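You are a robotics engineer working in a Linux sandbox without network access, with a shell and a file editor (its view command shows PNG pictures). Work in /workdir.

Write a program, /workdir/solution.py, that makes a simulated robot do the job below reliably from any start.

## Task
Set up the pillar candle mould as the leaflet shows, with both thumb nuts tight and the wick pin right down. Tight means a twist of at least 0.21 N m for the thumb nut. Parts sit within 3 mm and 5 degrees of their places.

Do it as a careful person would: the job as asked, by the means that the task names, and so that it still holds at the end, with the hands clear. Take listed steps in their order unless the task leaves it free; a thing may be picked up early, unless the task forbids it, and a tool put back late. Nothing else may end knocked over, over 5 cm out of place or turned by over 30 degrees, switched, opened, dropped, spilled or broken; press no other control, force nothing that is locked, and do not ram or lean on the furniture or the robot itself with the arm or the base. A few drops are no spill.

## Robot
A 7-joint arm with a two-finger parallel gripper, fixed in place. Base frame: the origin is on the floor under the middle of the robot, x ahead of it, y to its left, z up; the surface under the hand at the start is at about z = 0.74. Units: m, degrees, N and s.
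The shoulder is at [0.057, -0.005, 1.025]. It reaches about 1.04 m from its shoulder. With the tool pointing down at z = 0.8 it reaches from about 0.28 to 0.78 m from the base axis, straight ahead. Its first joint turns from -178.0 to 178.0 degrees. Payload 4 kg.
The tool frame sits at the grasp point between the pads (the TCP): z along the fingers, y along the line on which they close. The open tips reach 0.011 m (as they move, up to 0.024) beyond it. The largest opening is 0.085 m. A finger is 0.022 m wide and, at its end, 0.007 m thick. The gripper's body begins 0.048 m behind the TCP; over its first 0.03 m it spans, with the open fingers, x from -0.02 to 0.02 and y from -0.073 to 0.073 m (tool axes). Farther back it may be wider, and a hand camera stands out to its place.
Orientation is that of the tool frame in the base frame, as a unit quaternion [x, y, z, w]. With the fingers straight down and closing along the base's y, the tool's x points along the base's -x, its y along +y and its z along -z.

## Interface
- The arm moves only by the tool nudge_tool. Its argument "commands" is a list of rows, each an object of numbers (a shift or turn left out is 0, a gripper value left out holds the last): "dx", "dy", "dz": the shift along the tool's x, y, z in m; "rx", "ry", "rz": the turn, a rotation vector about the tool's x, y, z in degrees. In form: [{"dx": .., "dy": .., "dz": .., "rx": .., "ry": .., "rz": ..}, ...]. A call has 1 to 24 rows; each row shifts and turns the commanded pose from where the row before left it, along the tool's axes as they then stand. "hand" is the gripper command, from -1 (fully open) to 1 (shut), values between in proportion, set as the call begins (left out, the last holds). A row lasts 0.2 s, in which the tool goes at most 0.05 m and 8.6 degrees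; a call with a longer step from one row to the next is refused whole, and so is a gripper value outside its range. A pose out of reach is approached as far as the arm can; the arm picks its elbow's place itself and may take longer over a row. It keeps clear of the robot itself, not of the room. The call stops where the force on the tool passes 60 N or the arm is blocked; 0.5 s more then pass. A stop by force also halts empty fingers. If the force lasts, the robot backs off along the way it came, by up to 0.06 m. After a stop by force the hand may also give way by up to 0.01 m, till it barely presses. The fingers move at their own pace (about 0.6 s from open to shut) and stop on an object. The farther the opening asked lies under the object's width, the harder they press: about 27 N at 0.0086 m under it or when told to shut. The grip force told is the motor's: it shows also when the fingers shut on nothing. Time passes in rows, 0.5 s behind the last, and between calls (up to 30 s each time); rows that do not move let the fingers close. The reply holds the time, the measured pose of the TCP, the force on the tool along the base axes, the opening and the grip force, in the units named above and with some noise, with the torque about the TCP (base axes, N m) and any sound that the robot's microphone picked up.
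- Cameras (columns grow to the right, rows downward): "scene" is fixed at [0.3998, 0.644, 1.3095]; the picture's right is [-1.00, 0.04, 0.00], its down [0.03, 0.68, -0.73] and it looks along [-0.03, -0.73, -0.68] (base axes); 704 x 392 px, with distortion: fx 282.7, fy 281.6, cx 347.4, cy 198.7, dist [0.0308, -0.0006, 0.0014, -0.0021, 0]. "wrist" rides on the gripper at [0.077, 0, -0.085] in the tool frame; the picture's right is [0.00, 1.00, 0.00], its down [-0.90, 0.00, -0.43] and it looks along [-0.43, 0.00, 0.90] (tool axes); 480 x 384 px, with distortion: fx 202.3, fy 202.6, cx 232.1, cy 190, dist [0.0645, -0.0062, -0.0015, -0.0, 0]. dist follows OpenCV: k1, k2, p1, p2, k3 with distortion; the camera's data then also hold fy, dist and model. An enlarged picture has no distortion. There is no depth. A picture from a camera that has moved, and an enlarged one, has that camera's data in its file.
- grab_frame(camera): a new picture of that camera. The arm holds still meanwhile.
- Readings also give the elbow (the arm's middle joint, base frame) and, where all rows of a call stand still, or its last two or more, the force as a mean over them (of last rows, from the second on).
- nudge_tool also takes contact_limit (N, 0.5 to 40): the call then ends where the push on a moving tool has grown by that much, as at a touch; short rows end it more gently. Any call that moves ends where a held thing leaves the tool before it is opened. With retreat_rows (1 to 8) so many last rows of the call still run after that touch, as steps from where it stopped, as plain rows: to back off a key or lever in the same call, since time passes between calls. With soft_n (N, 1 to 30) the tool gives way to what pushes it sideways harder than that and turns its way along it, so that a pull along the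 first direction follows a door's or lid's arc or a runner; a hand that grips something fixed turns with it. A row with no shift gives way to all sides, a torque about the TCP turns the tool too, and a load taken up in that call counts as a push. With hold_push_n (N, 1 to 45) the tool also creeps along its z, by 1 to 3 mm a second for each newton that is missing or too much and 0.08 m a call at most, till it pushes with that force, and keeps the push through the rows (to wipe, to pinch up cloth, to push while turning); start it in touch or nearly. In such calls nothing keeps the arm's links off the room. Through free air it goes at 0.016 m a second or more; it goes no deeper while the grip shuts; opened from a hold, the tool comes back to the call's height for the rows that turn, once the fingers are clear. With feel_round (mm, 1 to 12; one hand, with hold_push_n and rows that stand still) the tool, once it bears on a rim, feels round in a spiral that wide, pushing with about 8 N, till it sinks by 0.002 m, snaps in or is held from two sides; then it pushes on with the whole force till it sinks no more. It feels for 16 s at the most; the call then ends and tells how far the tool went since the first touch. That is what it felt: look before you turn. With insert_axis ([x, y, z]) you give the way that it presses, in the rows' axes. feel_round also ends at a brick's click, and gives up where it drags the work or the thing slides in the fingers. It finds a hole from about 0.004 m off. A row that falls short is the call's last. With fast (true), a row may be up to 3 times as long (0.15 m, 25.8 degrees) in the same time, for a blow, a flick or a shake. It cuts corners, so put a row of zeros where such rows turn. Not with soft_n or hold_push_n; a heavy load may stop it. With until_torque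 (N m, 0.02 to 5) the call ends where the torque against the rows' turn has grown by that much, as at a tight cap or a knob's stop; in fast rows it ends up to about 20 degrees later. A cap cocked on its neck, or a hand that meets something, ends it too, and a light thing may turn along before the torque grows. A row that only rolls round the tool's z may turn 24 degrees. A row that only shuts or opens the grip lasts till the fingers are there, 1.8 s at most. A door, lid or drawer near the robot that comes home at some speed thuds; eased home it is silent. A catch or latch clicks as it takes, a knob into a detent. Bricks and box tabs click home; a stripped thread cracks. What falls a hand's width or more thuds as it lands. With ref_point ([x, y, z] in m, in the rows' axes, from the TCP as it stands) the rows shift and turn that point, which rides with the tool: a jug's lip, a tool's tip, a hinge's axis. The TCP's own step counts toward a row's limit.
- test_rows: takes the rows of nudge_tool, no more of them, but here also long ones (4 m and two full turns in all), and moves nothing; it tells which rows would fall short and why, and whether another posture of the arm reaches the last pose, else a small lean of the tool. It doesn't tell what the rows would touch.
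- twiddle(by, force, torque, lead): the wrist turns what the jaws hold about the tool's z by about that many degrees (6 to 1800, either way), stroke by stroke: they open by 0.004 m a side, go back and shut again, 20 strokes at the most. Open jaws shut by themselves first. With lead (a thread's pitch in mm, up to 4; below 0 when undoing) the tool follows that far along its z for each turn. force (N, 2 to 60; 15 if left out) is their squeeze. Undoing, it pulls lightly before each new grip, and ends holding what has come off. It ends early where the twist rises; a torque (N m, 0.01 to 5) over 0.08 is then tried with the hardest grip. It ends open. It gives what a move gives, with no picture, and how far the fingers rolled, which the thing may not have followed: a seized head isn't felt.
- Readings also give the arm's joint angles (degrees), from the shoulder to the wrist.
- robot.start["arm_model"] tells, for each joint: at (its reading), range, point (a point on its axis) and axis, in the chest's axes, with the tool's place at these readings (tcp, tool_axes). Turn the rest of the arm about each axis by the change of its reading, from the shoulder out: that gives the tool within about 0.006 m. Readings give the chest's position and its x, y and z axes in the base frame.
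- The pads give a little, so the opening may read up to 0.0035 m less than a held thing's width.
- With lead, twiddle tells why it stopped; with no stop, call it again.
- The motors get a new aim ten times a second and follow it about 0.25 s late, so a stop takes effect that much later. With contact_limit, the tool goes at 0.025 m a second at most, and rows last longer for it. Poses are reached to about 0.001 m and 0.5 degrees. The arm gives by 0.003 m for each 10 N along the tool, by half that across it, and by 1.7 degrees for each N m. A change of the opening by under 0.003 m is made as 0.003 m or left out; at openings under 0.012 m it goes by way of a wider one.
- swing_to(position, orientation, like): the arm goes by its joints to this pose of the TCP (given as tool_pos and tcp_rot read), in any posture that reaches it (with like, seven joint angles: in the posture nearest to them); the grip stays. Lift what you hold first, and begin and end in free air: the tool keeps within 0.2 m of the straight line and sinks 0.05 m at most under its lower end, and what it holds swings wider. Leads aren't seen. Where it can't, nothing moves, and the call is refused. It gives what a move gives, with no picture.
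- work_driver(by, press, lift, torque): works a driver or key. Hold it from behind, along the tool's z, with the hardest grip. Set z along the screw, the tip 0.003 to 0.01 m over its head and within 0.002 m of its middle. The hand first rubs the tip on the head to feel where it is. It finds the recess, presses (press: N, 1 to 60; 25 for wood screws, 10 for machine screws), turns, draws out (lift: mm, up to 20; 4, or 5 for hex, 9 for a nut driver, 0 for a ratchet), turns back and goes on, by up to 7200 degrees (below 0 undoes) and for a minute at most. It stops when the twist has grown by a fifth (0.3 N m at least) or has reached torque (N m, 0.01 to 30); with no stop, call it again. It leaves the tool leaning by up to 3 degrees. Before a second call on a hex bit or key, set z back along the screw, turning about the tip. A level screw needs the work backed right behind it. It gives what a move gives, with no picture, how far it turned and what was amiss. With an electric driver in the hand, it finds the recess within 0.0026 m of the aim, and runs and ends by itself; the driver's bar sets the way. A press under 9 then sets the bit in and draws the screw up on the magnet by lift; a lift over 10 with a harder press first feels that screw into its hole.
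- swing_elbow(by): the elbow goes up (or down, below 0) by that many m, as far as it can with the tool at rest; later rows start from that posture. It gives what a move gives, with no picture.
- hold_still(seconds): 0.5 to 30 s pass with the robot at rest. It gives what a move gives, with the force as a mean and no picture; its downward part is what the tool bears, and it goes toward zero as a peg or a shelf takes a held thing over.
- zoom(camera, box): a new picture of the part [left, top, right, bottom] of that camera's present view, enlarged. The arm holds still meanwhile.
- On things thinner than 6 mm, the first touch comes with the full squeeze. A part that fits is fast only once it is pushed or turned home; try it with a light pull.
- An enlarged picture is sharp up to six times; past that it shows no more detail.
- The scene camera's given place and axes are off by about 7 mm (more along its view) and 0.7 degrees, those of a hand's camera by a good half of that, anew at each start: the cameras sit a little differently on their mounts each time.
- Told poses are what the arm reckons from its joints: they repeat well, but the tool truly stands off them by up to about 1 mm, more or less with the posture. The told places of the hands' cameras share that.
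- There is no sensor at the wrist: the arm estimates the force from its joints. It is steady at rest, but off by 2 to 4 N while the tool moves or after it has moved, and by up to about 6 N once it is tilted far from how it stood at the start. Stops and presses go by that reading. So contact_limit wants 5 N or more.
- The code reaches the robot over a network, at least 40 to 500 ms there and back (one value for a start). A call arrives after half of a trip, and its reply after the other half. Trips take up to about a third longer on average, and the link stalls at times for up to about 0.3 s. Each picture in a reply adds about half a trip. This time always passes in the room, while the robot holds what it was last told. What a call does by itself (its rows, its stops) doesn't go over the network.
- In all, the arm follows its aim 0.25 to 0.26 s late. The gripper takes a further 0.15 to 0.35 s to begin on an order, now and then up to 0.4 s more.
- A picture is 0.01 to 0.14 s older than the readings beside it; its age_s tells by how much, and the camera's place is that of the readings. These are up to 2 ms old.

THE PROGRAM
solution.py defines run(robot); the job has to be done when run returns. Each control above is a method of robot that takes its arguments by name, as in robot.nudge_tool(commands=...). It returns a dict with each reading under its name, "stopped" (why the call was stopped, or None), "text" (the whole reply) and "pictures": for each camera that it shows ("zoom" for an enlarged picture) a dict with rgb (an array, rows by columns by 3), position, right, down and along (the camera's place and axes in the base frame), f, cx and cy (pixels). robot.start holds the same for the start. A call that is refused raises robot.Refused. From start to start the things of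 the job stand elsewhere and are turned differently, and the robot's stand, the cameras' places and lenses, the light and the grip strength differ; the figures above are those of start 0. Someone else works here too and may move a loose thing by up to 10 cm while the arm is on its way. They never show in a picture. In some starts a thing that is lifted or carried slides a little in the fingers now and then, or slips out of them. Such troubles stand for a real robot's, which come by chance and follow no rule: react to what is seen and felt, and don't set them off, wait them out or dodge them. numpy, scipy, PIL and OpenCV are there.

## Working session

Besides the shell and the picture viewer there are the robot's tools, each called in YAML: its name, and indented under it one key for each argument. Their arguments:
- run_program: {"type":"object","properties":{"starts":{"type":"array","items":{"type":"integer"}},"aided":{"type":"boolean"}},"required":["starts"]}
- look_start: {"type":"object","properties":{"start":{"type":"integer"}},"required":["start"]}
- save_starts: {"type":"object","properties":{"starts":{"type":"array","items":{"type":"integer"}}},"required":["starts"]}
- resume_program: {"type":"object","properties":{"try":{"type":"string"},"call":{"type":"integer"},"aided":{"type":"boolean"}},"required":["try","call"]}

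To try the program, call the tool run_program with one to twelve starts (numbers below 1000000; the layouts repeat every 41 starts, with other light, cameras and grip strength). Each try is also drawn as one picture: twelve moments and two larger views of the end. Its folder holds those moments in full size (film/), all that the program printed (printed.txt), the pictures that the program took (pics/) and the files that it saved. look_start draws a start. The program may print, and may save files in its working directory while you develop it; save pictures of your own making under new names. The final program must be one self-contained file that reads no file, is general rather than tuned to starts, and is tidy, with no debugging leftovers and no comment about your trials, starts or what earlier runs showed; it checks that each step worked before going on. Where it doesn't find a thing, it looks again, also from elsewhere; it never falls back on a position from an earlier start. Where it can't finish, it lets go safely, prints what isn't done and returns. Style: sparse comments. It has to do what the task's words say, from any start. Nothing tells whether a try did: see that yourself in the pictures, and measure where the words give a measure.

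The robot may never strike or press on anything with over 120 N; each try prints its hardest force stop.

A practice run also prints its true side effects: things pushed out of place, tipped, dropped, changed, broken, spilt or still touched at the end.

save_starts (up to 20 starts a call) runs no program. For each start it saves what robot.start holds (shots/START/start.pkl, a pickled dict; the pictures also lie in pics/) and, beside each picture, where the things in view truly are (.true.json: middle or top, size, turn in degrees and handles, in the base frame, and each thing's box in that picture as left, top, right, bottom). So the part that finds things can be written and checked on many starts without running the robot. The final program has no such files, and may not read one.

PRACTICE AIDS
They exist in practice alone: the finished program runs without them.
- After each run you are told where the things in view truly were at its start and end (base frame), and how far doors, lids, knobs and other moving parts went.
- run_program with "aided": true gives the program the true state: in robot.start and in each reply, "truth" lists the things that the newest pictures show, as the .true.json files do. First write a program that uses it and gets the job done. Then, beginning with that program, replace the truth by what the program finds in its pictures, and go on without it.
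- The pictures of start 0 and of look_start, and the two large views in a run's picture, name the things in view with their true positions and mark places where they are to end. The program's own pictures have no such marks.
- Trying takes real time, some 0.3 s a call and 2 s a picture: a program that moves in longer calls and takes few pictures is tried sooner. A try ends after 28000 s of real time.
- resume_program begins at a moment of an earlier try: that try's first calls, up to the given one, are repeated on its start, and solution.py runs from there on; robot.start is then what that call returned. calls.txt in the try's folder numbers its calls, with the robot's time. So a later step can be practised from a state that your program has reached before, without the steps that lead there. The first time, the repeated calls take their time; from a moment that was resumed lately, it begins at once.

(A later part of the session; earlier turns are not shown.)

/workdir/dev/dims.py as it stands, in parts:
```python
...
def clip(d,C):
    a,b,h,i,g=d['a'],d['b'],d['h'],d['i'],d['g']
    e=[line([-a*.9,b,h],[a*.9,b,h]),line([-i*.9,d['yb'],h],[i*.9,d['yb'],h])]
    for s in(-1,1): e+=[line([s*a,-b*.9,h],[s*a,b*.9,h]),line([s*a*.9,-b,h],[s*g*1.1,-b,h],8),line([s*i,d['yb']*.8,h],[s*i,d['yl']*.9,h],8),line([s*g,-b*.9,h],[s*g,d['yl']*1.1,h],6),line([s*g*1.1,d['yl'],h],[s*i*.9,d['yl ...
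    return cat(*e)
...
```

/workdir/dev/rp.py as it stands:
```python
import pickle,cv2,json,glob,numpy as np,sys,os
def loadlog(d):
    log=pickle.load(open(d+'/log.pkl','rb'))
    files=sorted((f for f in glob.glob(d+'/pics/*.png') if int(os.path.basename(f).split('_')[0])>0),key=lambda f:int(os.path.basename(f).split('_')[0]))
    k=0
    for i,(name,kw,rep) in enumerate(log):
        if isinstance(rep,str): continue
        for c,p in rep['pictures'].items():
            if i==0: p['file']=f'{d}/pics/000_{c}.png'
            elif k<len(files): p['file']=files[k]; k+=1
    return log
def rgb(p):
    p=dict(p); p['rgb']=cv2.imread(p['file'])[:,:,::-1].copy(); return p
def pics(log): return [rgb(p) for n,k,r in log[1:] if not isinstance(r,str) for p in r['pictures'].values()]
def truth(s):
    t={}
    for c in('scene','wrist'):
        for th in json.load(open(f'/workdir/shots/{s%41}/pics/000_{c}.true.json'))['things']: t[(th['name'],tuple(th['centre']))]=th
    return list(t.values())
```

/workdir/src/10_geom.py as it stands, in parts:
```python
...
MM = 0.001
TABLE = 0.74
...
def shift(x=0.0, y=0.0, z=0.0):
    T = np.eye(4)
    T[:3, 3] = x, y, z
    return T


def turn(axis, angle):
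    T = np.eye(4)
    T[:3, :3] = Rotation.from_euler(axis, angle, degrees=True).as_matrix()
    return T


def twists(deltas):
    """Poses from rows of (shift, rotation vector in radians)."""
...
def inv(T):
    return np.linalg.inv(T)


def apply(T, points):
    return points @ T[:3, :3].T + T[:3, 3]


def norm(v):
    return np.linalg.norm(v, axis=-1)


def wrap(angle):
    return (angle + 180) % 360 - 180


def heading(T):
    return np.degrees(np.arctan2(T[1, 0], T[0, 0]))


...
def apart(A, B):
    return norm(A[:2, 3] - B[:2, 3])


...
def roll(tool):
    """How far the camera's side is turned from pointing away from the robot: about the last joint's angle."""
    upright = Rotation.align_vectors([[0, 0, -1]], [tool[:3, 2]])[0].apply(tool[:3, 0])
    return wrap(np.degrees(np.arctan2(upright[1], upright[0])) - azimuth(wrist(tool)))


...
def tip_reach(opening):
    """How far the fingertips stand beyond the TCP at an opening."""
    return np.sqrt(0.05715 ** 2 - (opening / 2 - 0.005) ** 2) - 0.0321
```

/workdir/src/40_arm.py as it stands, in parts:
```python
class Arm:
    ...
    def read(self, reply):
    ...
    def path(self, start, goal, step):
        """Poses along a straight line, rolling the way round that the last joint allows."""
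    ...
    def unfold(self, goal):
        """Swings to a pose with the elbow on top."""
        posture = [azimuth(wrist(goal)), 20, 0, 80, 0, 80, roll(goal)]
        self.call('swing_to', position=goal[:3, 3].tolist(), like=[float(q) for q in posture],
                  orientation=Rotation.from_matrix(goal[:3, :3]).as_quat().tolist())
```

View /workdir/dev/v.png

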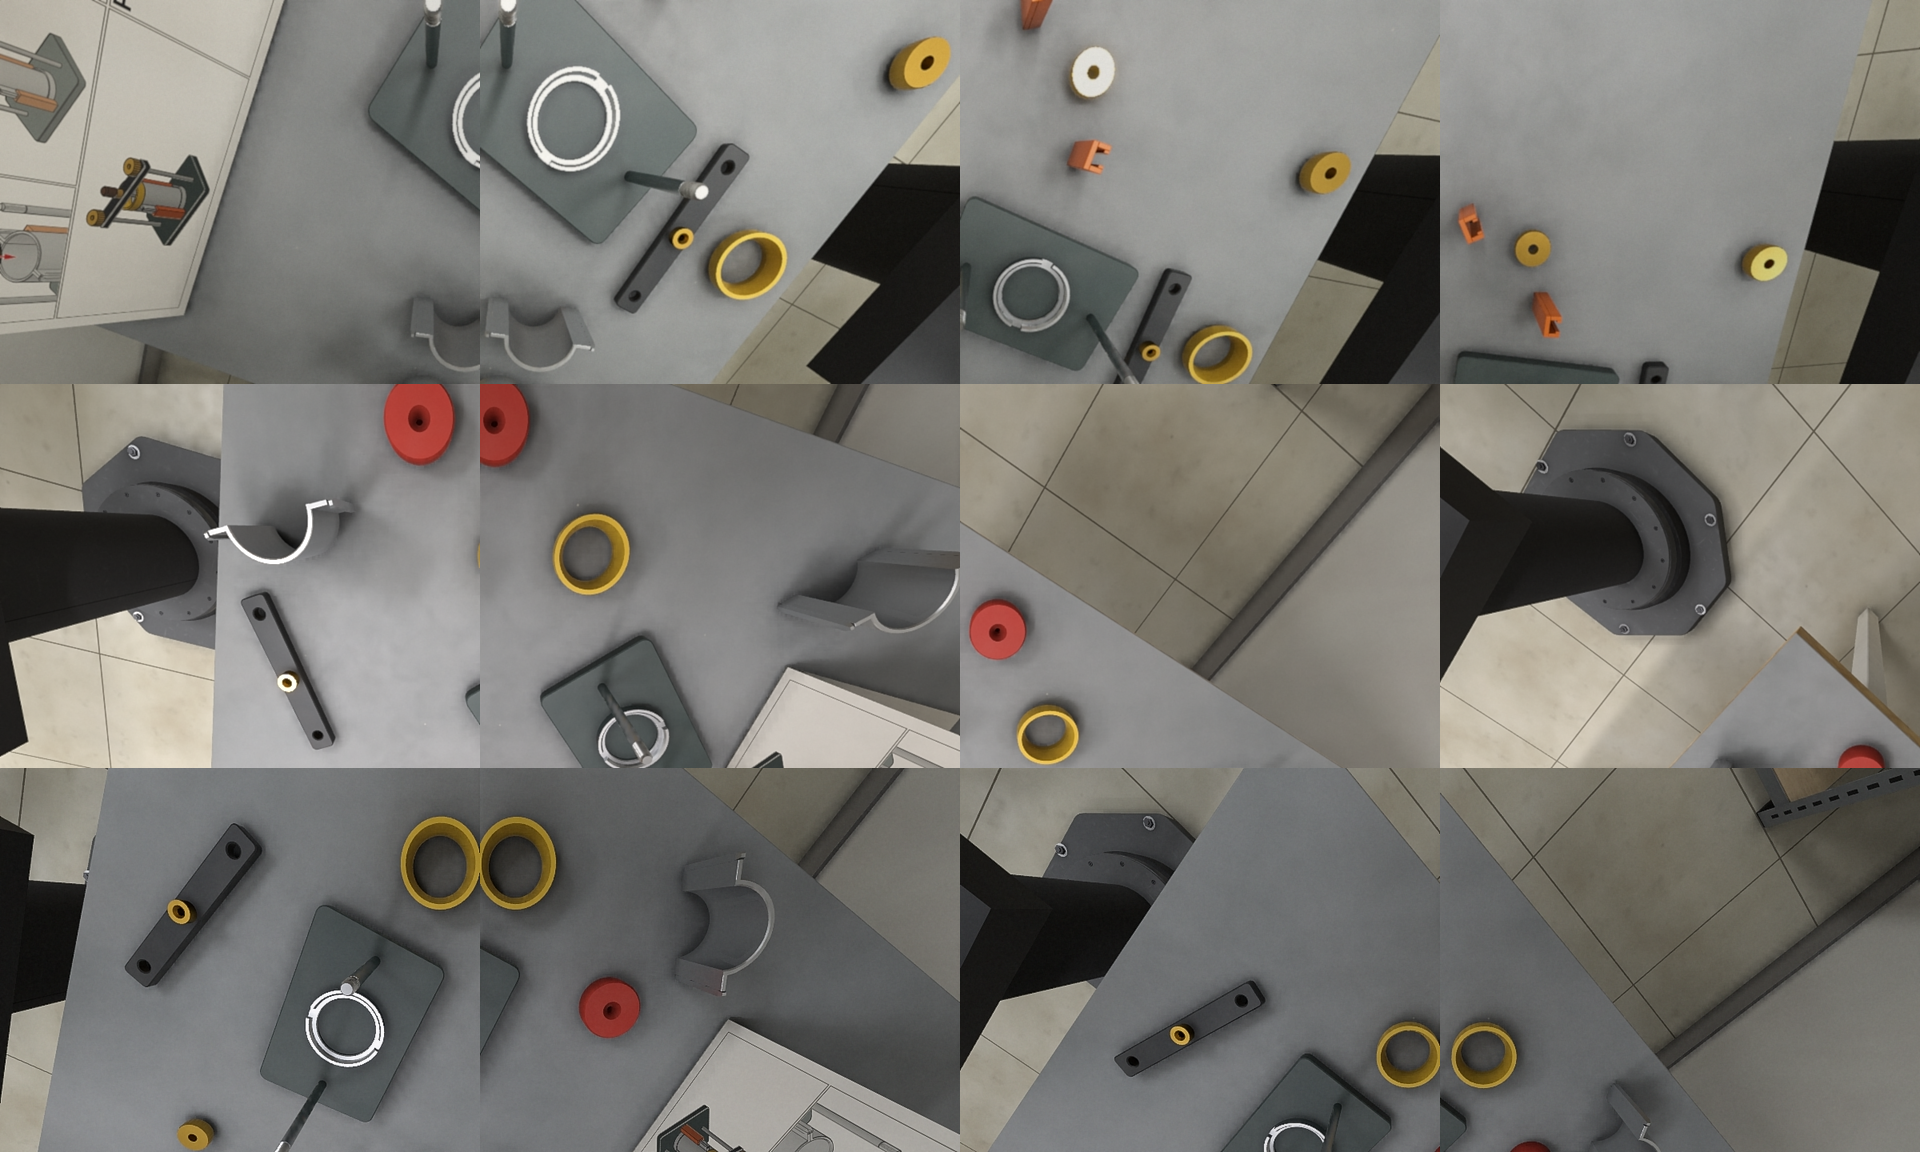

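```bash
cd /workdir; cat > src/20_parts.py <<'E'
class Shape:
    """A drawing of a part: edges to look for, and solids that hide things or are in the way."""

    def __init__(self, name, spacing=1.5, colour=None, levels=(), period=360):
        self.name, self.spacing, self.colour, self.period = name, spacing, colour, period
        self.levels = [z * MM for z in levels]
        self.points, self.tangents, self.face = (np.zeros((0, 3)) for _ in range(3))
        self.barrels, self.boxes, self.tubes = [], [], []

    def add(self, points, tangents):
        self.points = np.vstack([self.points, points * MM])
        self.tangents = np.vstack([self.tangents, tangents])

    def spread(self, length):
        count = max(2, int(round(length / self.spacing)))
        return (np.arange(count) + 0.5) / count

    def line(self, a, b):
        a, b = np.array(a, float), np.array(b, float)
        parts = self.spread(norm(b - a))
        self.add(a + np.outer(parts, b - a), np.tile((b - a) / norm(b - a), (len(parts), 1)))

    def arc(self, radius, z, x=0, span=(0, 360)):
        first, last = np.radians(span)
        a = first + (last - first) * self.spread(max(radius, 5) * (last - first))
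        self.add(np.c_[x + radius * np.cos(a), radius * np.sin(a), z + 0 * a], np.c_[-np.sin(a), np.cos(a), 0 * a])

    def barrel(self, radius, low, high, x=0):
        """An upright cylinder whose outline is an edge."""
        self.barrels.append((radius * MM, (low + (high - low) * self.spread(high - low)) * MM, x * MM))

    def box(self, xs, ys, zs):
        limits = np.array([xs, ys, zs]) * MM
        self.boxes.append((limits.mean(1), abs(limits[:, 1] - limits[:, 0]) / 2))

    def tube(self, inner, outer, low, high, x=0, half=False):
        self.tubes.append((inner * MM, outer * MM, low * MM, high * MM, x * MM, half))

    def paint(self, points):
        self.face = np.vstack([self.face, np.array(points) * MM])

    def paint_ring(self, radius, z, span=(0, 360)):
        self.paint([(radius * np.cos(a), radius * np.sin(a), z) for a in np.radians(np.linspace(*span, 17)[1:])])

    def edges(self, eye):
        points, tangents = [self.points], [self.tangents]
        for radius, heights, x in self.barrels:
            away = np.hypot(eye[0] - x, eye[1])
            for side in (-1, 1) if away > 1.5 * radius else ():
                a = np.arctan2(eye[1], eye[0] - x) + side * np.arccos(radius / away)
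                points.append(np.c_[0 * heights + x + radius * np.cos(a), 0 * heights + radius * np.sin(a), heights])
                tangents.append(np.tile([0.0, 0, 1], (len(heights), 1)))
        return np.vstack(points), np.vstack(tangents)

    def distance(self, P):
        """Signed distance from the solids."""
        def outside(*excess):
            return np.sqrt(sum(np.maximum(e, 0) ** 2 for e in excess)) + np.minimum(np.maximum.reduce(excess), 0)
        x, y, z = P[..., 0], P[..., 1], P[..., 2]
        nearest = np.full(x.shape, np.inf)
        for middle, half in self.boxes:
            nearest = np.minimum(nearest, outside(*(abs(c - m) - h for c, m, h in zip((x, y, z), middle, half))))
        for inner, outer, low, high, x0, half in self.tubes:
            r = np.hypot(x - x0, y)
            excess = [np.maximum(r - outer, inner - r if inner else -1), np.maximum(z - high, low - z)]
            nearest = np.minimum(nearest, outside(*excess, *([x0 - x] if half else [])))
        return nearest

    def skin(self):
        """Points spread over the solids' surfaces, for clearance checks."""
        if not hasattr(self, 'cloud'):
            def steps(low, high):
                return np.linspace(low, high, int((high - low) / 0.006) + 2)
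            cloud = []
            for middle, half in self.boxes:
                grid = np.array(list(itertools.product(*(steps(-h, h) for h in half))))
                cloud += list(middle + grid[(abs(grid) > half - 1e-6).any(1)])
            for inner, outer, low, high, x0, half in self.tubes:
                angles = steps(-np.pi * outer, np.pi * outer) / outer / (2 if half else 1)
                rings = [(outer, z) for z in steps(low, high)] + [(inner, low), (inner, high)]
                cloud += [(x0 + r * np.cos(a), r * np.sin(a), z) for r, z in rings for a in angles]
            self.cloud = np.array(cloud)
        return self.cloud


def draw_foot():
    s = Shape('foot', 2.0, colour=(-0.13, -0.02, 0.15), levels=(15.4, 26), period=180)
    for k in (-1, 1):
        s.line((k * 79.8, -45, 15.4), (k * 79.8, 45, 15.4))
        s.line((-70, k * 54.9, 15.4), (70, k * 54.9, 15.4))
        for radius in (30.1, 32.5):
            s.arc(radius, 26, span=(k * 90 + 11, k * 90 + 169))
        s.arc(3, 140, x=k * 60)
        s.barrel(3.95, 70, 136, x=k * 60)
        s.tube(0, 4, 16, 139, x=k * 60)
    s.box((-79.5, 79.5), (-54.5, 54.5), (0, 15.4))
    s.tube(29.5, 32.5, 16, 25.8)
    s.paint([(x, y, 15.4) for x in (-65, -45, 45, 65) for y in (-40, -20, 20, 40)])
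    return s


def draw_plug():
    s = Shape('plug', colour=(1.15, -0.1, 0.45), levels=(21, 22), period=0)
    s.arc(7.5, 22)
    s.arc(24, 21)
    s.arc(24, 1)
    s.barrel(24, 2, 20)
    s.tube(0, 24, 1, 21)
    s.paint_ring(15, 22)
    return s


def draw_half():
    """The origin is on the mould's axis; the wall bulges towards x."""
    s = Shape('half', colour=(0, 0, 0.25), levels=(79.8,))
    s.arc(27.5, 79.8, span=(-82, 82))
    s.arc(25.2, 79.8, span=(-88, 88))
    s.arc(27.5, 0, span=(-82, 82))
    s.arc(25.2, 0, span=(-88, 88))
    for k in (-1, 1):
        s.line((0.15, k * 26, 79.8), (0.15, k * 37, 79.8))
        s.line((2.7, k * 28, 79.8), (2.7, k * 37, 79.8))
        s.line((0.15, k * 25.2, 3), (0.15, k * 25.2, 77))
        s.line((0.15, k * 42, 3), (0.15, k * 42, 72))
        s.line((4.5, k * 42, 3), (4.5, k * 42, 72))
        s.line((0.15, k * 26, 0), (0.15, k * 41, 0))
        s.box((0.15, 2.7), (k * 26, k * 41), (0, 79.8))
        s.box((0.15, 4.5), (k * 38, k * 42), (0, 75))
    s.tube(25.2, 27.5, 0, 79.8, half=True)
    s.paint_ring(26.3, 79.8, span=(-80, 80))
    return s


def draw_clip():
    """The slot opens towards -y."""
    s = Shape('clip', 1.0, colour=(0.7, -0.7, 0.4), levels=(59.7,))
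    for z in (0.3, 59.7):
        s.line((-8.4, 6.2, z), (8.4, 6.2, z))
        s.line((-5.3, 2.7, z), (5.3, 2.7, z))
        for k in (-1, 1):
            s.line((k * 8.9, -5.7, z), (k * 8.9, 5.7, z))
            s.line((k * 8.4, -6.2, z), (k * 4.2, -6.2, z))
            s.line((k * 5.75, 2.3, z), (k * 5.75, -2.5, z))
            s.line((k * 3.75, -5.8, z), (k * 3.75, -3.2, z))
    s.spacing = 2.5
    s.box((-8.9, 8.9), (2.7, 6.2), (0.3, 59.7))
    for k in (-1, 1):
        for x, y in ((8.8, 6.1), (8.8, -6.1), (3.8, -6.1)):
            s.line((k * x, y, 2), (k * x, y, 58))
        s.box((k * 5.75, k * 8.9), (-6.2, 6.2), (0.3, 59.7))
        s.box((k * 3.75, k * 8.9), (-6.2, -2.9), (0.3, 59.7))
        s.paint([(k * 7.3, y, 59.7) for y in (-4, -1, 2, 4.5)] + [(k * x, 4.5, 59.7) for x in (1.5, 4.5)])
    return s


def draw_collar():
    s = Shape('collar', colour=(0.2, -1.2, 0.55), levels=(21,), period=0)
    s.arc(28.5, 21)
    s.arc(24.9, 21)
    s.arc(28.5, 6)
    s.barrel(28.5, 7, 20)
    s.tube(24.9, 28.5, 6, 21)
    s.tube(21.5, 24.5, 0, 7)
    s.paint_ring(26.7, 21)
    return s


def draw_bridge():
    s = Shape('bridge', colour=(0, 0.02, 0.2), levels=(11.5, 22), period=180)
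    s.arc(8, 21.8)
    s.arc(4.5, 21.8)
    for k in (-1, 1):
        s.arc(5.6, 11.7, x=k * 60)
        for z in (0.5, 11.5):
            s.line((k * 74.8, -7, z), (k * 74.8, 7, z))
            s.line((-70, k * 11, z), (70, k * 11, z))
        s.paint([(k * x, y, 11.5) for x in (18, 28, 38, 48) for y in (-5, 5)])
    s.box((-74.5, 74.5), (-11, 11), (0.5, 11.5))
    s.tube(0, 8, 11, 21.8)
    return s


def draw_nut():
    s = Shape('nut', 1.0, colour=(0.22, -0.95, 0.75), levels=(17,), period=0)
    s.arc(14.5, 17)
    s.arc(4.3, 17)
    s.tube(4.3, 14.5, 5, 17)
    s.tube(4.3, 9, 0, 5)
    s.paint_ring(9.5, 17)
    return s


def draw_pin():
    """The origin is at the tip."""
    s = Shape('pin', 1.0, colour=(0.38, -0.3, 0.25), levels=(126.5, 128.5), period=0)
    s.arc(7.25, 128.5)
    s.arc(9, 126.5)
    s.arc(9, 108.5)
    s.barrel(9, 110, 125)
    s.spacing = 2.0
    s.barrel(1.95, 3, 106)
    s.tube(0, 9, 108.5, 126.5)
    s.tube(0, 2, 0, 108.5)
    s.paint_ring(4, 128.5)
    return s


def draw_block():
    s = Shape('block', 2.0, colour=(0.24, -0.35, 0.22), levels=(39.5,), period=90)
    for k in (-1, 1):
        s.line((k * 29.8, -25, 39.5), (k * 29.8, 25, 39.5))
        s.line((-25, k * 29.8, 39.5), (25, k * 29.8, 39.5))
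    s.arc(3, 39.5)
    s.box((-29.5, 29.5), (-29.5, 29.5), (0, 39.5))
    s.paint_ring(18, 39.5)
    return s


def draw_hand(opening):
    """The gripper and its camera, in the tool's axes."""
    s = Shape('hand')
    gap, tip = opening / 2 / MM, tip_reach(opening) / MM
    for k in (-1, 1):
        s.box((-11, 11), (k * gap, k * (gap + 8)), (tip - 20, tip))
        s.box((-11, 11), (k * gap, k * (gap + 13)), (tip - 38, tip - 20))
        s.box((-14, 14), (k * gap, k * (gap + 27)), (tip - 55, tip - 38))
        s.box((-19.5, 19.5), (k * min(gap + 3, 12), k * (gap + 27)), (-48, tip - 47))
    s.box((-20, 20), (-73, 73), (-78, -48))
    s.tube(0, 40, -125, -72)
    s.tube(0, 48, -320, -125)
    return s


def draw_fittings():
    s = Shape('fittings')
    s.box((60, 105), (-17, 17), (-125, -76))
    s.box((35, 90), (-10, 10), (-130, -103))
    s.box((35, 92), (-47, 47), (-165, -126))
    s.box((-64, -35), (-22, 22), (-138, -88))
    return s


FOOT, PLUG, HALF, CLIP, COLLAR = draw_foot(), draw_plug(), draw_half(), draw_clip(), draw_collar()
BRIDGE, NUT, PIN, BLOCK, FITTINGS = draw_bridge(), draw_nut(), draw_pin(), draw_block(), draw_fittings()


E
cat > src/30_vision.py <<'E'
class View:
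    """A picture with its camera; mount corrects the camera's told place (shift and turn in its own axes)."""

    def __init__(self, picture, tool, opening, mount):
        self.image = picture['rgb'].astype(np.float32)
        self.size = np.array(self.image.shape[1::-1])
        self.focal, self.centre = picture['f'], np.array([picture['cx'], picture['cy']])
        u, _, vt = np.linalg.svd(np.array([picture['right'], picture['down'], picture['along']]).T)
        self.told = shift(*picture['position'])
        self.told[:3, :3] = u @ vt
        self.tool, self.hand = tool, draw_hand(opening)
        self.fields = {}
        self.mount(mount)

    def mount(self, correction):
        camera = self.told @ twists(correction)[0]
        self.eye, self.axes = camera[:3, 3], camera[:3, :3]

    def project(self, P):
        d = (P - self.eye) @ self.axes
        return self.focal * d[..., :2] / np.maximum(d[..., 2:], 1e-3) + self.centre

    def shows(self, pixels, border=3):
        return ((pixels > border) & (pixels < self.size - 1 - border)).all(-1)

    def pixel_size(self, point):
        return max((point - self.eye) @ self.axes[:, 2], 0.02) / self.focal

    def field(self, scale):
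        """Edge directions as doubled-angle vectors of length up to 1, in the picture shrunk by scale."""
        if scale not in self.fields:
            image = cv2.resize(self.image, None, fx=1 / scale, fy=1 / scale, interpolation=cv2.INTER_AREA)
            self.fields[scale] = edge_field(image)
        return self.fields[scale]

    def chroma(self):
        """Logarithms of red and blue over green, with the colour cast taken off."""
        logs = np.log(cv2.GaussianBlur(self.image, (0, 0), 0.8) + 6)
        chroma = logs[..., [0, 2]] - logs[..., 1:2]
        grey = chroma[(norm(chroma) < 0.12) & (logs[..., 1] > 4.2)]
        return chroma - (np.median(grey, 0) if len(grey) > 2000 else 0)


def sample(image, pixels):
    flat = pixels.reshape(-1, pixels.shape[-2], 2).astype(np.float32)
    values = cv2.remap(image, flat, None, cv2.INTER_LINEAR, borderMode=cv2.BORDER_CONSTANT)
    return values.reshape(pixels.shape[:-1] + image.shape[2:])


def edge_field(image):
    smooth = cv2.GaussianBlur(image, (0, 0), 0.7)
    gx, gy = (cv2.Sobel(smooth, cv2.CV_32F, *order) / 8 for order in ((1, 0), (0, 1)))
    power = (gx * gx + gy * gy).mean(-1)
    field = np.stack([(gx * gx - gy * gy).mean(-1), 2 * (gx * gy).mean(-1)], -1)
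    return cv2.GaussianBlur(field / (power + 12)[..., None], (0, 0), 0.7)


def doubled_normals(directions):
    x, y = directions[..., 0], directions[..., 1]
    return np.stack([y * y - x * x, -2 * x * y], -1) / (x * x + y * y + 1e-18)[..., None]


def likeness(chroma, shape):
    return np.exp(-(norm(chroma - np.float32(shape.colour[:2])) / shape.colour[2]) ** 4)


def visible_edges(shape, pose, view, others=()):
    """The edge points and tangents, in the part's axes, that nothing known hides in this view."""
    eye = apply(inv(pose), view.eye)
    points, tangents = shape.edges(eye)
    rays = (eye - points) / norm(eye - points)[:, None]
    keep = view.shows(view.project(apply(pose, points))) & (abs((rays * tangents).sum(1)) < 0.97)
    depths = np.r_[1.2:12:1.2, 12:60:2, 60:200:3] * MM
    for solid, place, margin in [(shape, pose, -0.3 * MM), (view.hand, view.tool, 1.0 * MM)] + [
            (s, T, 0.4 * MM) for s, T in others]:
        along = points[keep, None] + rays[keep, None] * np.minimum(depths, norm(eye - points[keep])[:, None])[..., None]
        keep[keep] = solid.distance(apply(inv(place) @ pose, along)).min(1, initial=1) > margin
    return points[keep], tangents[keep]


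def nearest_edges(view, points, tangents, reach):
    """For projected edge points: where the picture has an edge within reach pixels, its normal, and if it has."""
    pixels = view.project(points)
    along = view.project(points + 1e-4 * tangents) - pixels
    along /= norm(along)[:, None] + 1e-12
    normals = along[:, ::-1] * [-1, 1]
    offsets = np.arange(-reach - 3, reach + 3.1, 0.5)
    line = pixels[:, None] + normals[:, None] * offsets[:, None]
    profiles = [sample(view.image, line + side * along[:, None]) for side in (-1.5, 0, 1.5)]
    slope = 2 * norm(gaussian_filter1d(sum(profiles) / 3, 1.6, axis=1, order=1))
    sideways = gaussian_filter1d(norm(profiles[2] - profiles[0]) / 3, 1.6, axis=1)
    peak = (slope >= np.roll(slope, 1, 1)) & (slope > np.roll(slope, -1, 1)) & (slope > 3) & (slope > 1.8 * sideways)
    merit = np.sqrt(slope) * np.exp(-(offsets / reach) ** 2) * (peak & (abs(offsets) <= reach) & view.shows(line, 2))
    best, rows = np.clip(merit.argmax(1), 1, len(offsets) - 2), np.arange(len(points))
    a, b, c = (slope[rows, best + k] for k in (-1, 0, 1))
    found = offsets[best] + 0.5 * np.clip(0.5 * (a - c) / (a - 2 * b + c - 1e-9), -1, 1)
    return pixels + normals * found[:, None], normals, merit.max(1) > 0


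def descend(residuals, x, sigma, softness):
    """Robust Gauss-Newton steps; sigma is how far each unknown is expected to lie from zero."""
    free = np.flatnonzero(sigma)
    for _ in range(3):
        r = residuals(x)
        J = np.stack([(residuals(x + 1e-3 * sigma * (np.arange(len(x)) == i)) - r) / 1e-3 for i in free], 1)
        weights = 0.3 / (1 + (r / softness) ** 2)
        step = np.linalg.solve(J.T @ (J * weights[:, None]) + np.eye(len(free)), J.T @ (weights * r) + x[free] / sigma[free])
        x = x.copy()
        x[free] -= step * sigma[free]
    return x


class Fit:
    """Fits a part to views. span is how far it may lie from the guess: mm along and degrees about the axes of pivot."""

    def __init__(self, shape, guess, views, span, others=(), pivot=None):
        self.shape, self.guess, self.views, self.others = shape, guess, views, others
        self.pivot = guess if pivot is None else pivot
        self.span = np.r_[np.array(span[:3]) * MM, np.radians(span[3:])]
        self.quality, self.count, self.pose = 0.0, 0, guess
        edges = self.edges(guess)
        if sum(len(points) for _, points, _ in edges) >= 20:
            scale, starts = self.search(edges)
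            self.quality, self.count, self.pose = max((self.refine(x, scale) for x in starts), key=lambda r: r[0])

    def poses(self, deltas):
        return self.pivot @ twists(deltas) @ inv(self.pivot) @ self.guess

    def edges(self, pose):
        edges = [(view, *visible_edges(self.shape, pose, view, self.others)) for view in self.views]
        return [entry for entry in edges if len(entry[1])]

    def search(self, edges):
        local = apply(inv(self.pivot) @ self.guess, np.vstack([points for _, points, _ in edges]))
        levers = np.r_[1, 1, 1, [np.sqrt((np.delete(local, i, 1) ** 2).sum(1).mean()) for i in range(3)]]
        pixel = np.median([view.pixel_size(apply(self.guess, points.mean(0))) for view, points, _ in edges])
        for scale in (1, 1.5, 2, 3, 4, 6, 8, 12):
            counts = np.round(self.span * levers / (1.8 * pixel * scale)).astype(int)
            if np.prod(2 * counts + 1) <= 5000:
                break
        grid = np.array(list(itertools.product(*(np.linspace(-s, s, 2 * n + 1) if n else [0] for s, n in zip(self.span, counts)))))
        poses, scores = self.poses(grid), 0
        stride = 1 + len(local) // 250
        for view, points, tangents in edges:
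            both = np.stack([points[::stride], points[::stride] + 1e-4 * tangents[::stride]])
            pixels, ahead = view.project(both[:, None] @ poses[:, :3, :3].transpose(0, 2, 1) + poses[:, None, :3, 3])
            found = sample(view.field(scale), (pixels + 0.5) / scale - 0.5)
            scores = scores + (found * doubled_normals(ahead - pixels)).sum((1, 2))
        starts = []
        for _ in range(3):
            starts.append(grid[scores.argmax()])
            scores[norm((grid - starts[-1]) * levers) < 3.2 * pixel * scale] = -np.inf
            if not np.isfinite(scores).any():
                break
        return scale, starts

    def refine(self, x, scale):
        for index, reach in enumerate((2 * scale + 2, scale + 2, 3, 2.5)):
            pose = self.poses(x)[0]
            if index % 2 == 0:
                edges = self.edges(pose)
            if not edges:
                return 0.0, 0, self.guess
            seen = [nearest_edges(view, apply(pose, points), tangents @ pose[:3, :3].T, reach)
                    for view, points, tangents in edges]

            def residuals(delta):
                T = self.poses(delta)[0]
                return np.concatenate([((view.project(apply(T, points)) - at) * normals).sum(1)[ok]
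                                       for (view, points, _), (at, normals, ok) in zip(edges, seen)])
            x = descend(residuals, x, self.span / 2, max(0.6, reach / 4))
        count = sum(len(points) for _, points, _ in edges)
        return np.exp(-(residuals(x) / 1.5) ** 2).sum() / max(count, 20), count, self.poses(x)[0]


def calibrate(foot, views, mount):
    """Finds the camera's correction from views of the foot; returns it, the foot's pose and the share of edges met."""
    sigma = np.r_[[5 * MM] * 3, [0.008] * 3, 0.01, 0.01, 0, 0, 0, 0.05]
    x = np.r_[mount, np.zeros(6)]

    def place(values):
        for view in views:
            view.mount(values[:6])
        return foot @ twists(values[6:])[0]
    alone = [Fit(FOOT, place(x), [view], (10, 10, 0, 0, 0, 3)).pose for view in views]
    for reach in (2.5, 2.5, 4, 3, 2.5):
        poses = alone or [place(x)] * len(views)
        edges = [visible_edges(FOOT, T, view) for T, view in zip(poses, views)]
        seen = [nearest_edges(view, apply(T, points), tangents @ T[:3, :3].T, reach)
                for T, view, (points, tangents) in zip(poses, views, edges)]

        def residuals(values):
            T = place(values)
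            return np.concatenate([((view.project(apply(T, points)) - at) * normals).sum(1)[ok]
                                   for view, (points, _), (at, normals, ok) in zip(views, edges, seen)])
        for softness in (20, 4, 1) if alone else (0.7,):
            x = descend(residuals, x, sigma, softness)
        alone = None
    quality = np.exp(-(residuals(x) / 1.5) ** 2).sum() / sum(len(points) for points, _ in edges)
    return x[:6], place(x), quality


class Plan:
    """Views merged into plans of the table at the heights of the parts' tops."""

    STEP = 1.25 * MM

    def __init__(self, views, low, high):
        self.views, self.low, self.layers = views, np.array(low), {}
        xs, ys = (np.arange(a, b, self.STEP) for a, b in zip(low, high))
        self.grid = np.stack(np.meshgrid(xs, ys), -1)
        self.chromas = [view.chroma() for view in views]

    def layer(self, z):
        if z not in self.layers:
            points = np.dstack([self.grid, np.full(self.grid.shape[:2], TABLE + z)])
            field, count, chromas = np.zeros(self.grid.shape, np.float32), np.zeros(self.grid.shape[:2], np.float32), []
            for view, chroma in zip(self.views, self.chromas):
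                coarse = view.shows(view.project(points[::8, ::8]), -20)
                if not coarse.any():
                    continue
                window = tuple(slice(8 * max(i.min() - 1, 0), 8 * i.max() + 9) for i in np.nonzero(coarse))
                pixels = view.project(points[window])
                inside = cv2.erode(view.shows(pixels, 1).astype(np.float32), np.ones((7, 7)))
                field[window] += edge_field(sample(cv2.GaussianBlur(view.image, (0, 0), 0.6), pixels)) * inside[..., None]
                count[window] += inside
                chromas.append((window, inside, sample(chroma, pixels)))
            self.layers[z] = field / (count + 0.3)[..., None], count, chromas
        return self.layers[z]

    def stamp(self, points, values, radius):
        """A template with the values at the points."""
        image = np.zeros((2 * radius + 1, 2 * radius + 1) + values.shape[1:], np.float32)
        cells = np.round(points[:, :2] / self.STEP).astype(int) + radius
        np.add.at(image, (cells[:, 1], cells[:, 0]), values)
        return image

    def candidates(self, shape, number, height=0.0):
        """The likeliest upright poses of a part, best first."""
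        radius = int(norm(shape.points[:, :2]).max() / self.STEP) + 2
        level = abs(shape.tangents[:, 2]) < 0.1
        groups = [(z + height, level & (abs(shape.points[:, 2] - z) < 0.4 * MM)) for z in shape.levels]
        total = sum(chosen.sum() for _, chosen in groups)
        _, count, chromas = self.layer(groups[0][0])
        tint = np.zeros_like(count)
        for window, inside, chroma in chromas:
            tint[window] += likeness(chroma, shape) * inside
        tint /= np.maximum(count, 1)
        best, yaws = np.full(count.shape, -1.0, np.float32), np.zeros(count.shape, np.float32)
        for yaw in np.arange(0, max(shape.period, 1), min(20, 200 / radius)):
            R = turn('z', yaw)
            score = 0
            for z, chosen in groups:
                template = self.stamp(apply(R, shape.points[chosen]), doubled_normals(apply(R, shape.tangents[chosen])), radius)
                for channel in range(2):
                    score += cv2.filter2D(self.layer(z)[0][..., channel], -1, template[..., channel]) / total
            template = self.stamp(apply(R, shape.face), np.ones(len(shape.face)) / len(shape.face), radius)
            score = score * (0.1 + cv2.filter2D(tint, -1, template))
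            yaws[score > best] = yaw
            best = np.maximum(best, score)
        poses = []
        for _ in range(number):
            cell = np.unravel_index(best.argmax(), best.shape)
            poses.append((best[cell], shift(*self.grid[cell], TABLE + height) @ turn('z', yaws[cell])))
            best[norm(self.grid - self.grid[cell]) < 0.018] = -1
        return poses


E
cat > dev/det.py <<'E'
import sys,time; sys.path.insert(0,'/workdir/dev')
from rp import *
exec(''.join(open(f).read() for f in sorted(glob.glob('/workdir/src/[123]*.py'))))
NM={'mould foot':FOOT,'mould plug':PLUG,'mould half':HALF,'mould clip':CLIP,'pouring collar':COLLAR,'mould bridge':BRIDGE,'thumb nut':NUT,'wick pin':PIN,'pin block':BLOCK}
def views_of(d,mount=np.zeros(6)):
    log=loadlog(d); V=[]
    for n,k,r in log:
        if isinstance(r,str): continue
        if 'tool_pos' in r:
            T=shift(*r['tool_pos']); T[:3,:3]=Rotation.from_quat(r['tcp_rot']).as_matrix(); w=r['gripper_width']
        if n=='zoom' and k['camera']=='wrist': V.append(View(rgb(r['pictures']['zoom']),T,w,mount))
    return V
def tpose(th):
    T=shift(*th['centre'][:2],TABLE)@turn('z',th['yaw'])
    return T@shift(-0.0139) if th['name']=='mould half' else T
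if __name__=='__main__':
  for s in map(int,sys.argv[1:]):
    V=views_of(f'/workdir/runs/006_start{s}'); tr=truth(s); t0=time.time()
    pl=Plan(V,(0.22,-0.4),(0.95,0.6))
    c=pl.candidates(FOOT,2); foot=c[0][1]
    fv=[v for v in V if v.shows(v.project(foot[:3,3]),-30)]
    m,foot,q=calibrate(foot,fv,np.zeros(6))
    for v in V: v.mount(m)
    pl=Plan(V,(0.22,-0.4),(0.95,0.6))
    print('start',s,'foot',[round(float(x[0]),2) for x in c],len(fv),(m*1000).round(1),q.round(2))
    for n,sh in NM.items():
        if sh is FOOT: continue
        T=[tpose(t) for t in tr if t['name']==n]; out=''
        for sc,P in pl.candidates(sh,max(1,len(T))+2,0.0062 if sh is PIN else 0):
            f=Fit(sh,P,[v for v in V if v.shows(v.project(P[:3,3]),-10)],(5,5,0,0,0,12 if sh.period else 0))
            e=[(apart(f.pose,t),wrap(heading(f.pose)-heading(t))) for t in T]; e=min(e) if e else (9,0)
            out+=f' | {sc:.2f} q{f.quality:.2f}'+(f' *{e[0]*1000:.0f}mm'+(f' {(e[1]+sh.period/2)%sh.period-sh.period/2:.0f}d' if sh.period else '') if e[0]<0.015 else '')
        print('  ',sh.name,out)
    print(round(time.time()-t0,1),'s')
E
python3 dev/det.py 1 4 5
```

```text
start 1 foot [0.66, 0.25] 6 [ 0.6 -1.8 -1.2  5.7  5.9 -1.3] 0.85
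   plug  | 0.73 q0.74 *3mm | 0.11 q0.31 *13mm | 0.08 q0.34 *8mm
   half  | 0.81 q0.80 *3mm 0d | 0.73 q0.79 *3mm -0d | 0.50 q0.29 | 0.45 q0.14
   clip  | 0.53 q0.83 *3mm -1d | 0.34 q0.88 *3mm 0d | 0.09 q0.18 | 0.07 q0.31
   collar  | 0.63 q0.85 *3mm | 0.10 q0.26 *12mm | 0.07 q0.79
   bridge  | 0.78 q0.84 *3mm 1d | 0.45 q0.37 | 0.44 q0.35
   nut  | 0.87 q0.92 *2mm | 0.55 q0.94 *3mm | 0.16 q0.27 | 0.16 q0.30
   pin  | 0.56 q0.46 *5mm | 0.31 q0.36 | 0.29 q0.22
   block  | 0.70 q0.86 *4mm 0d | 0.25 q0.42 | 0.23 q0.33 *12mm 0d
23.0 s
start 4 foot [0.66, 0.26] 2 [-4.1  1.6 -2.2 -6.2  6.3  1.8] 0.82
   plug  | 0.74 q0.67 *2mm | 0.22 q0.23 *12mm | 0.10 q0.16
   half  | 0.83 q0.70 *2mm -0d | 0.57 q0.26 | 0.50 q0.30 | 0.47 q0.19
   clip  | 0.36 q0.82 *2mm 1d | 0.34 q0.86 *2mm 0d | 0.12 q0.22 | 0.09 q0.21
   collar  | 0.56 q0.87 *2mm | 0.07 q0.45 | 0.07 q0.30
   bridge  | 0.80 q0.76 *3mm -0d | 0.43 q0.49 | 0.41 q0.54
   nut  | 0.50 q0.79 *3mm | 0.50 q0.93 *2mm | 0.31 q0.36 | 0.14 q0.32
   pin  | 0.36 q0.54 *4mm | 0.32 q0.19 | 0.30 q0.32
   block  | 0.72 q0.80 | 0.35 q0.45 | 0.19 q0.30
21.1 s
start 5 foot [0.61, 0.2] 3 [ 0.2  3.5 -5.8 -7.4  5.5  1. ] 0.87
   plug  | 0.72 q0.81 *4mm | 0.13 q0.24 *8mm | 0.07 q0.28 *7mm
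   half  | 0.85 q0.80 *4mm -0d | 0.65 q0.75 *5mm 0d | 0.48 q0.26 | 0.45 q0.17
   clip  | 0.55 q0.83 *3mm -2d | 0.44 q0.81 *4mm -1d | 0.09 q0.28 | 0.08 q0.29
   collar  | 0.74 q0.95 *4mm | 0.07 q0.75 | 0.06 q0.58
   bridge  | 0.76 q0.87 *3mm -0d | 0.43 q0.54 | 0.43 q0.56
   nut  | 0.91 q0.89 *2mm | 0.89 q0.92 *3mm | 0.25 q0.32 | 0.21 q0.49
   pin  | 0.49 q0.60 *1mm | 0.24 q0.26 | 0.24 q0.16
   block  | 0.75 q0.86 *2mm -0d | 0.30 q0.43 | 0.27 q0.41 *14mm -0d
22.0 s
```

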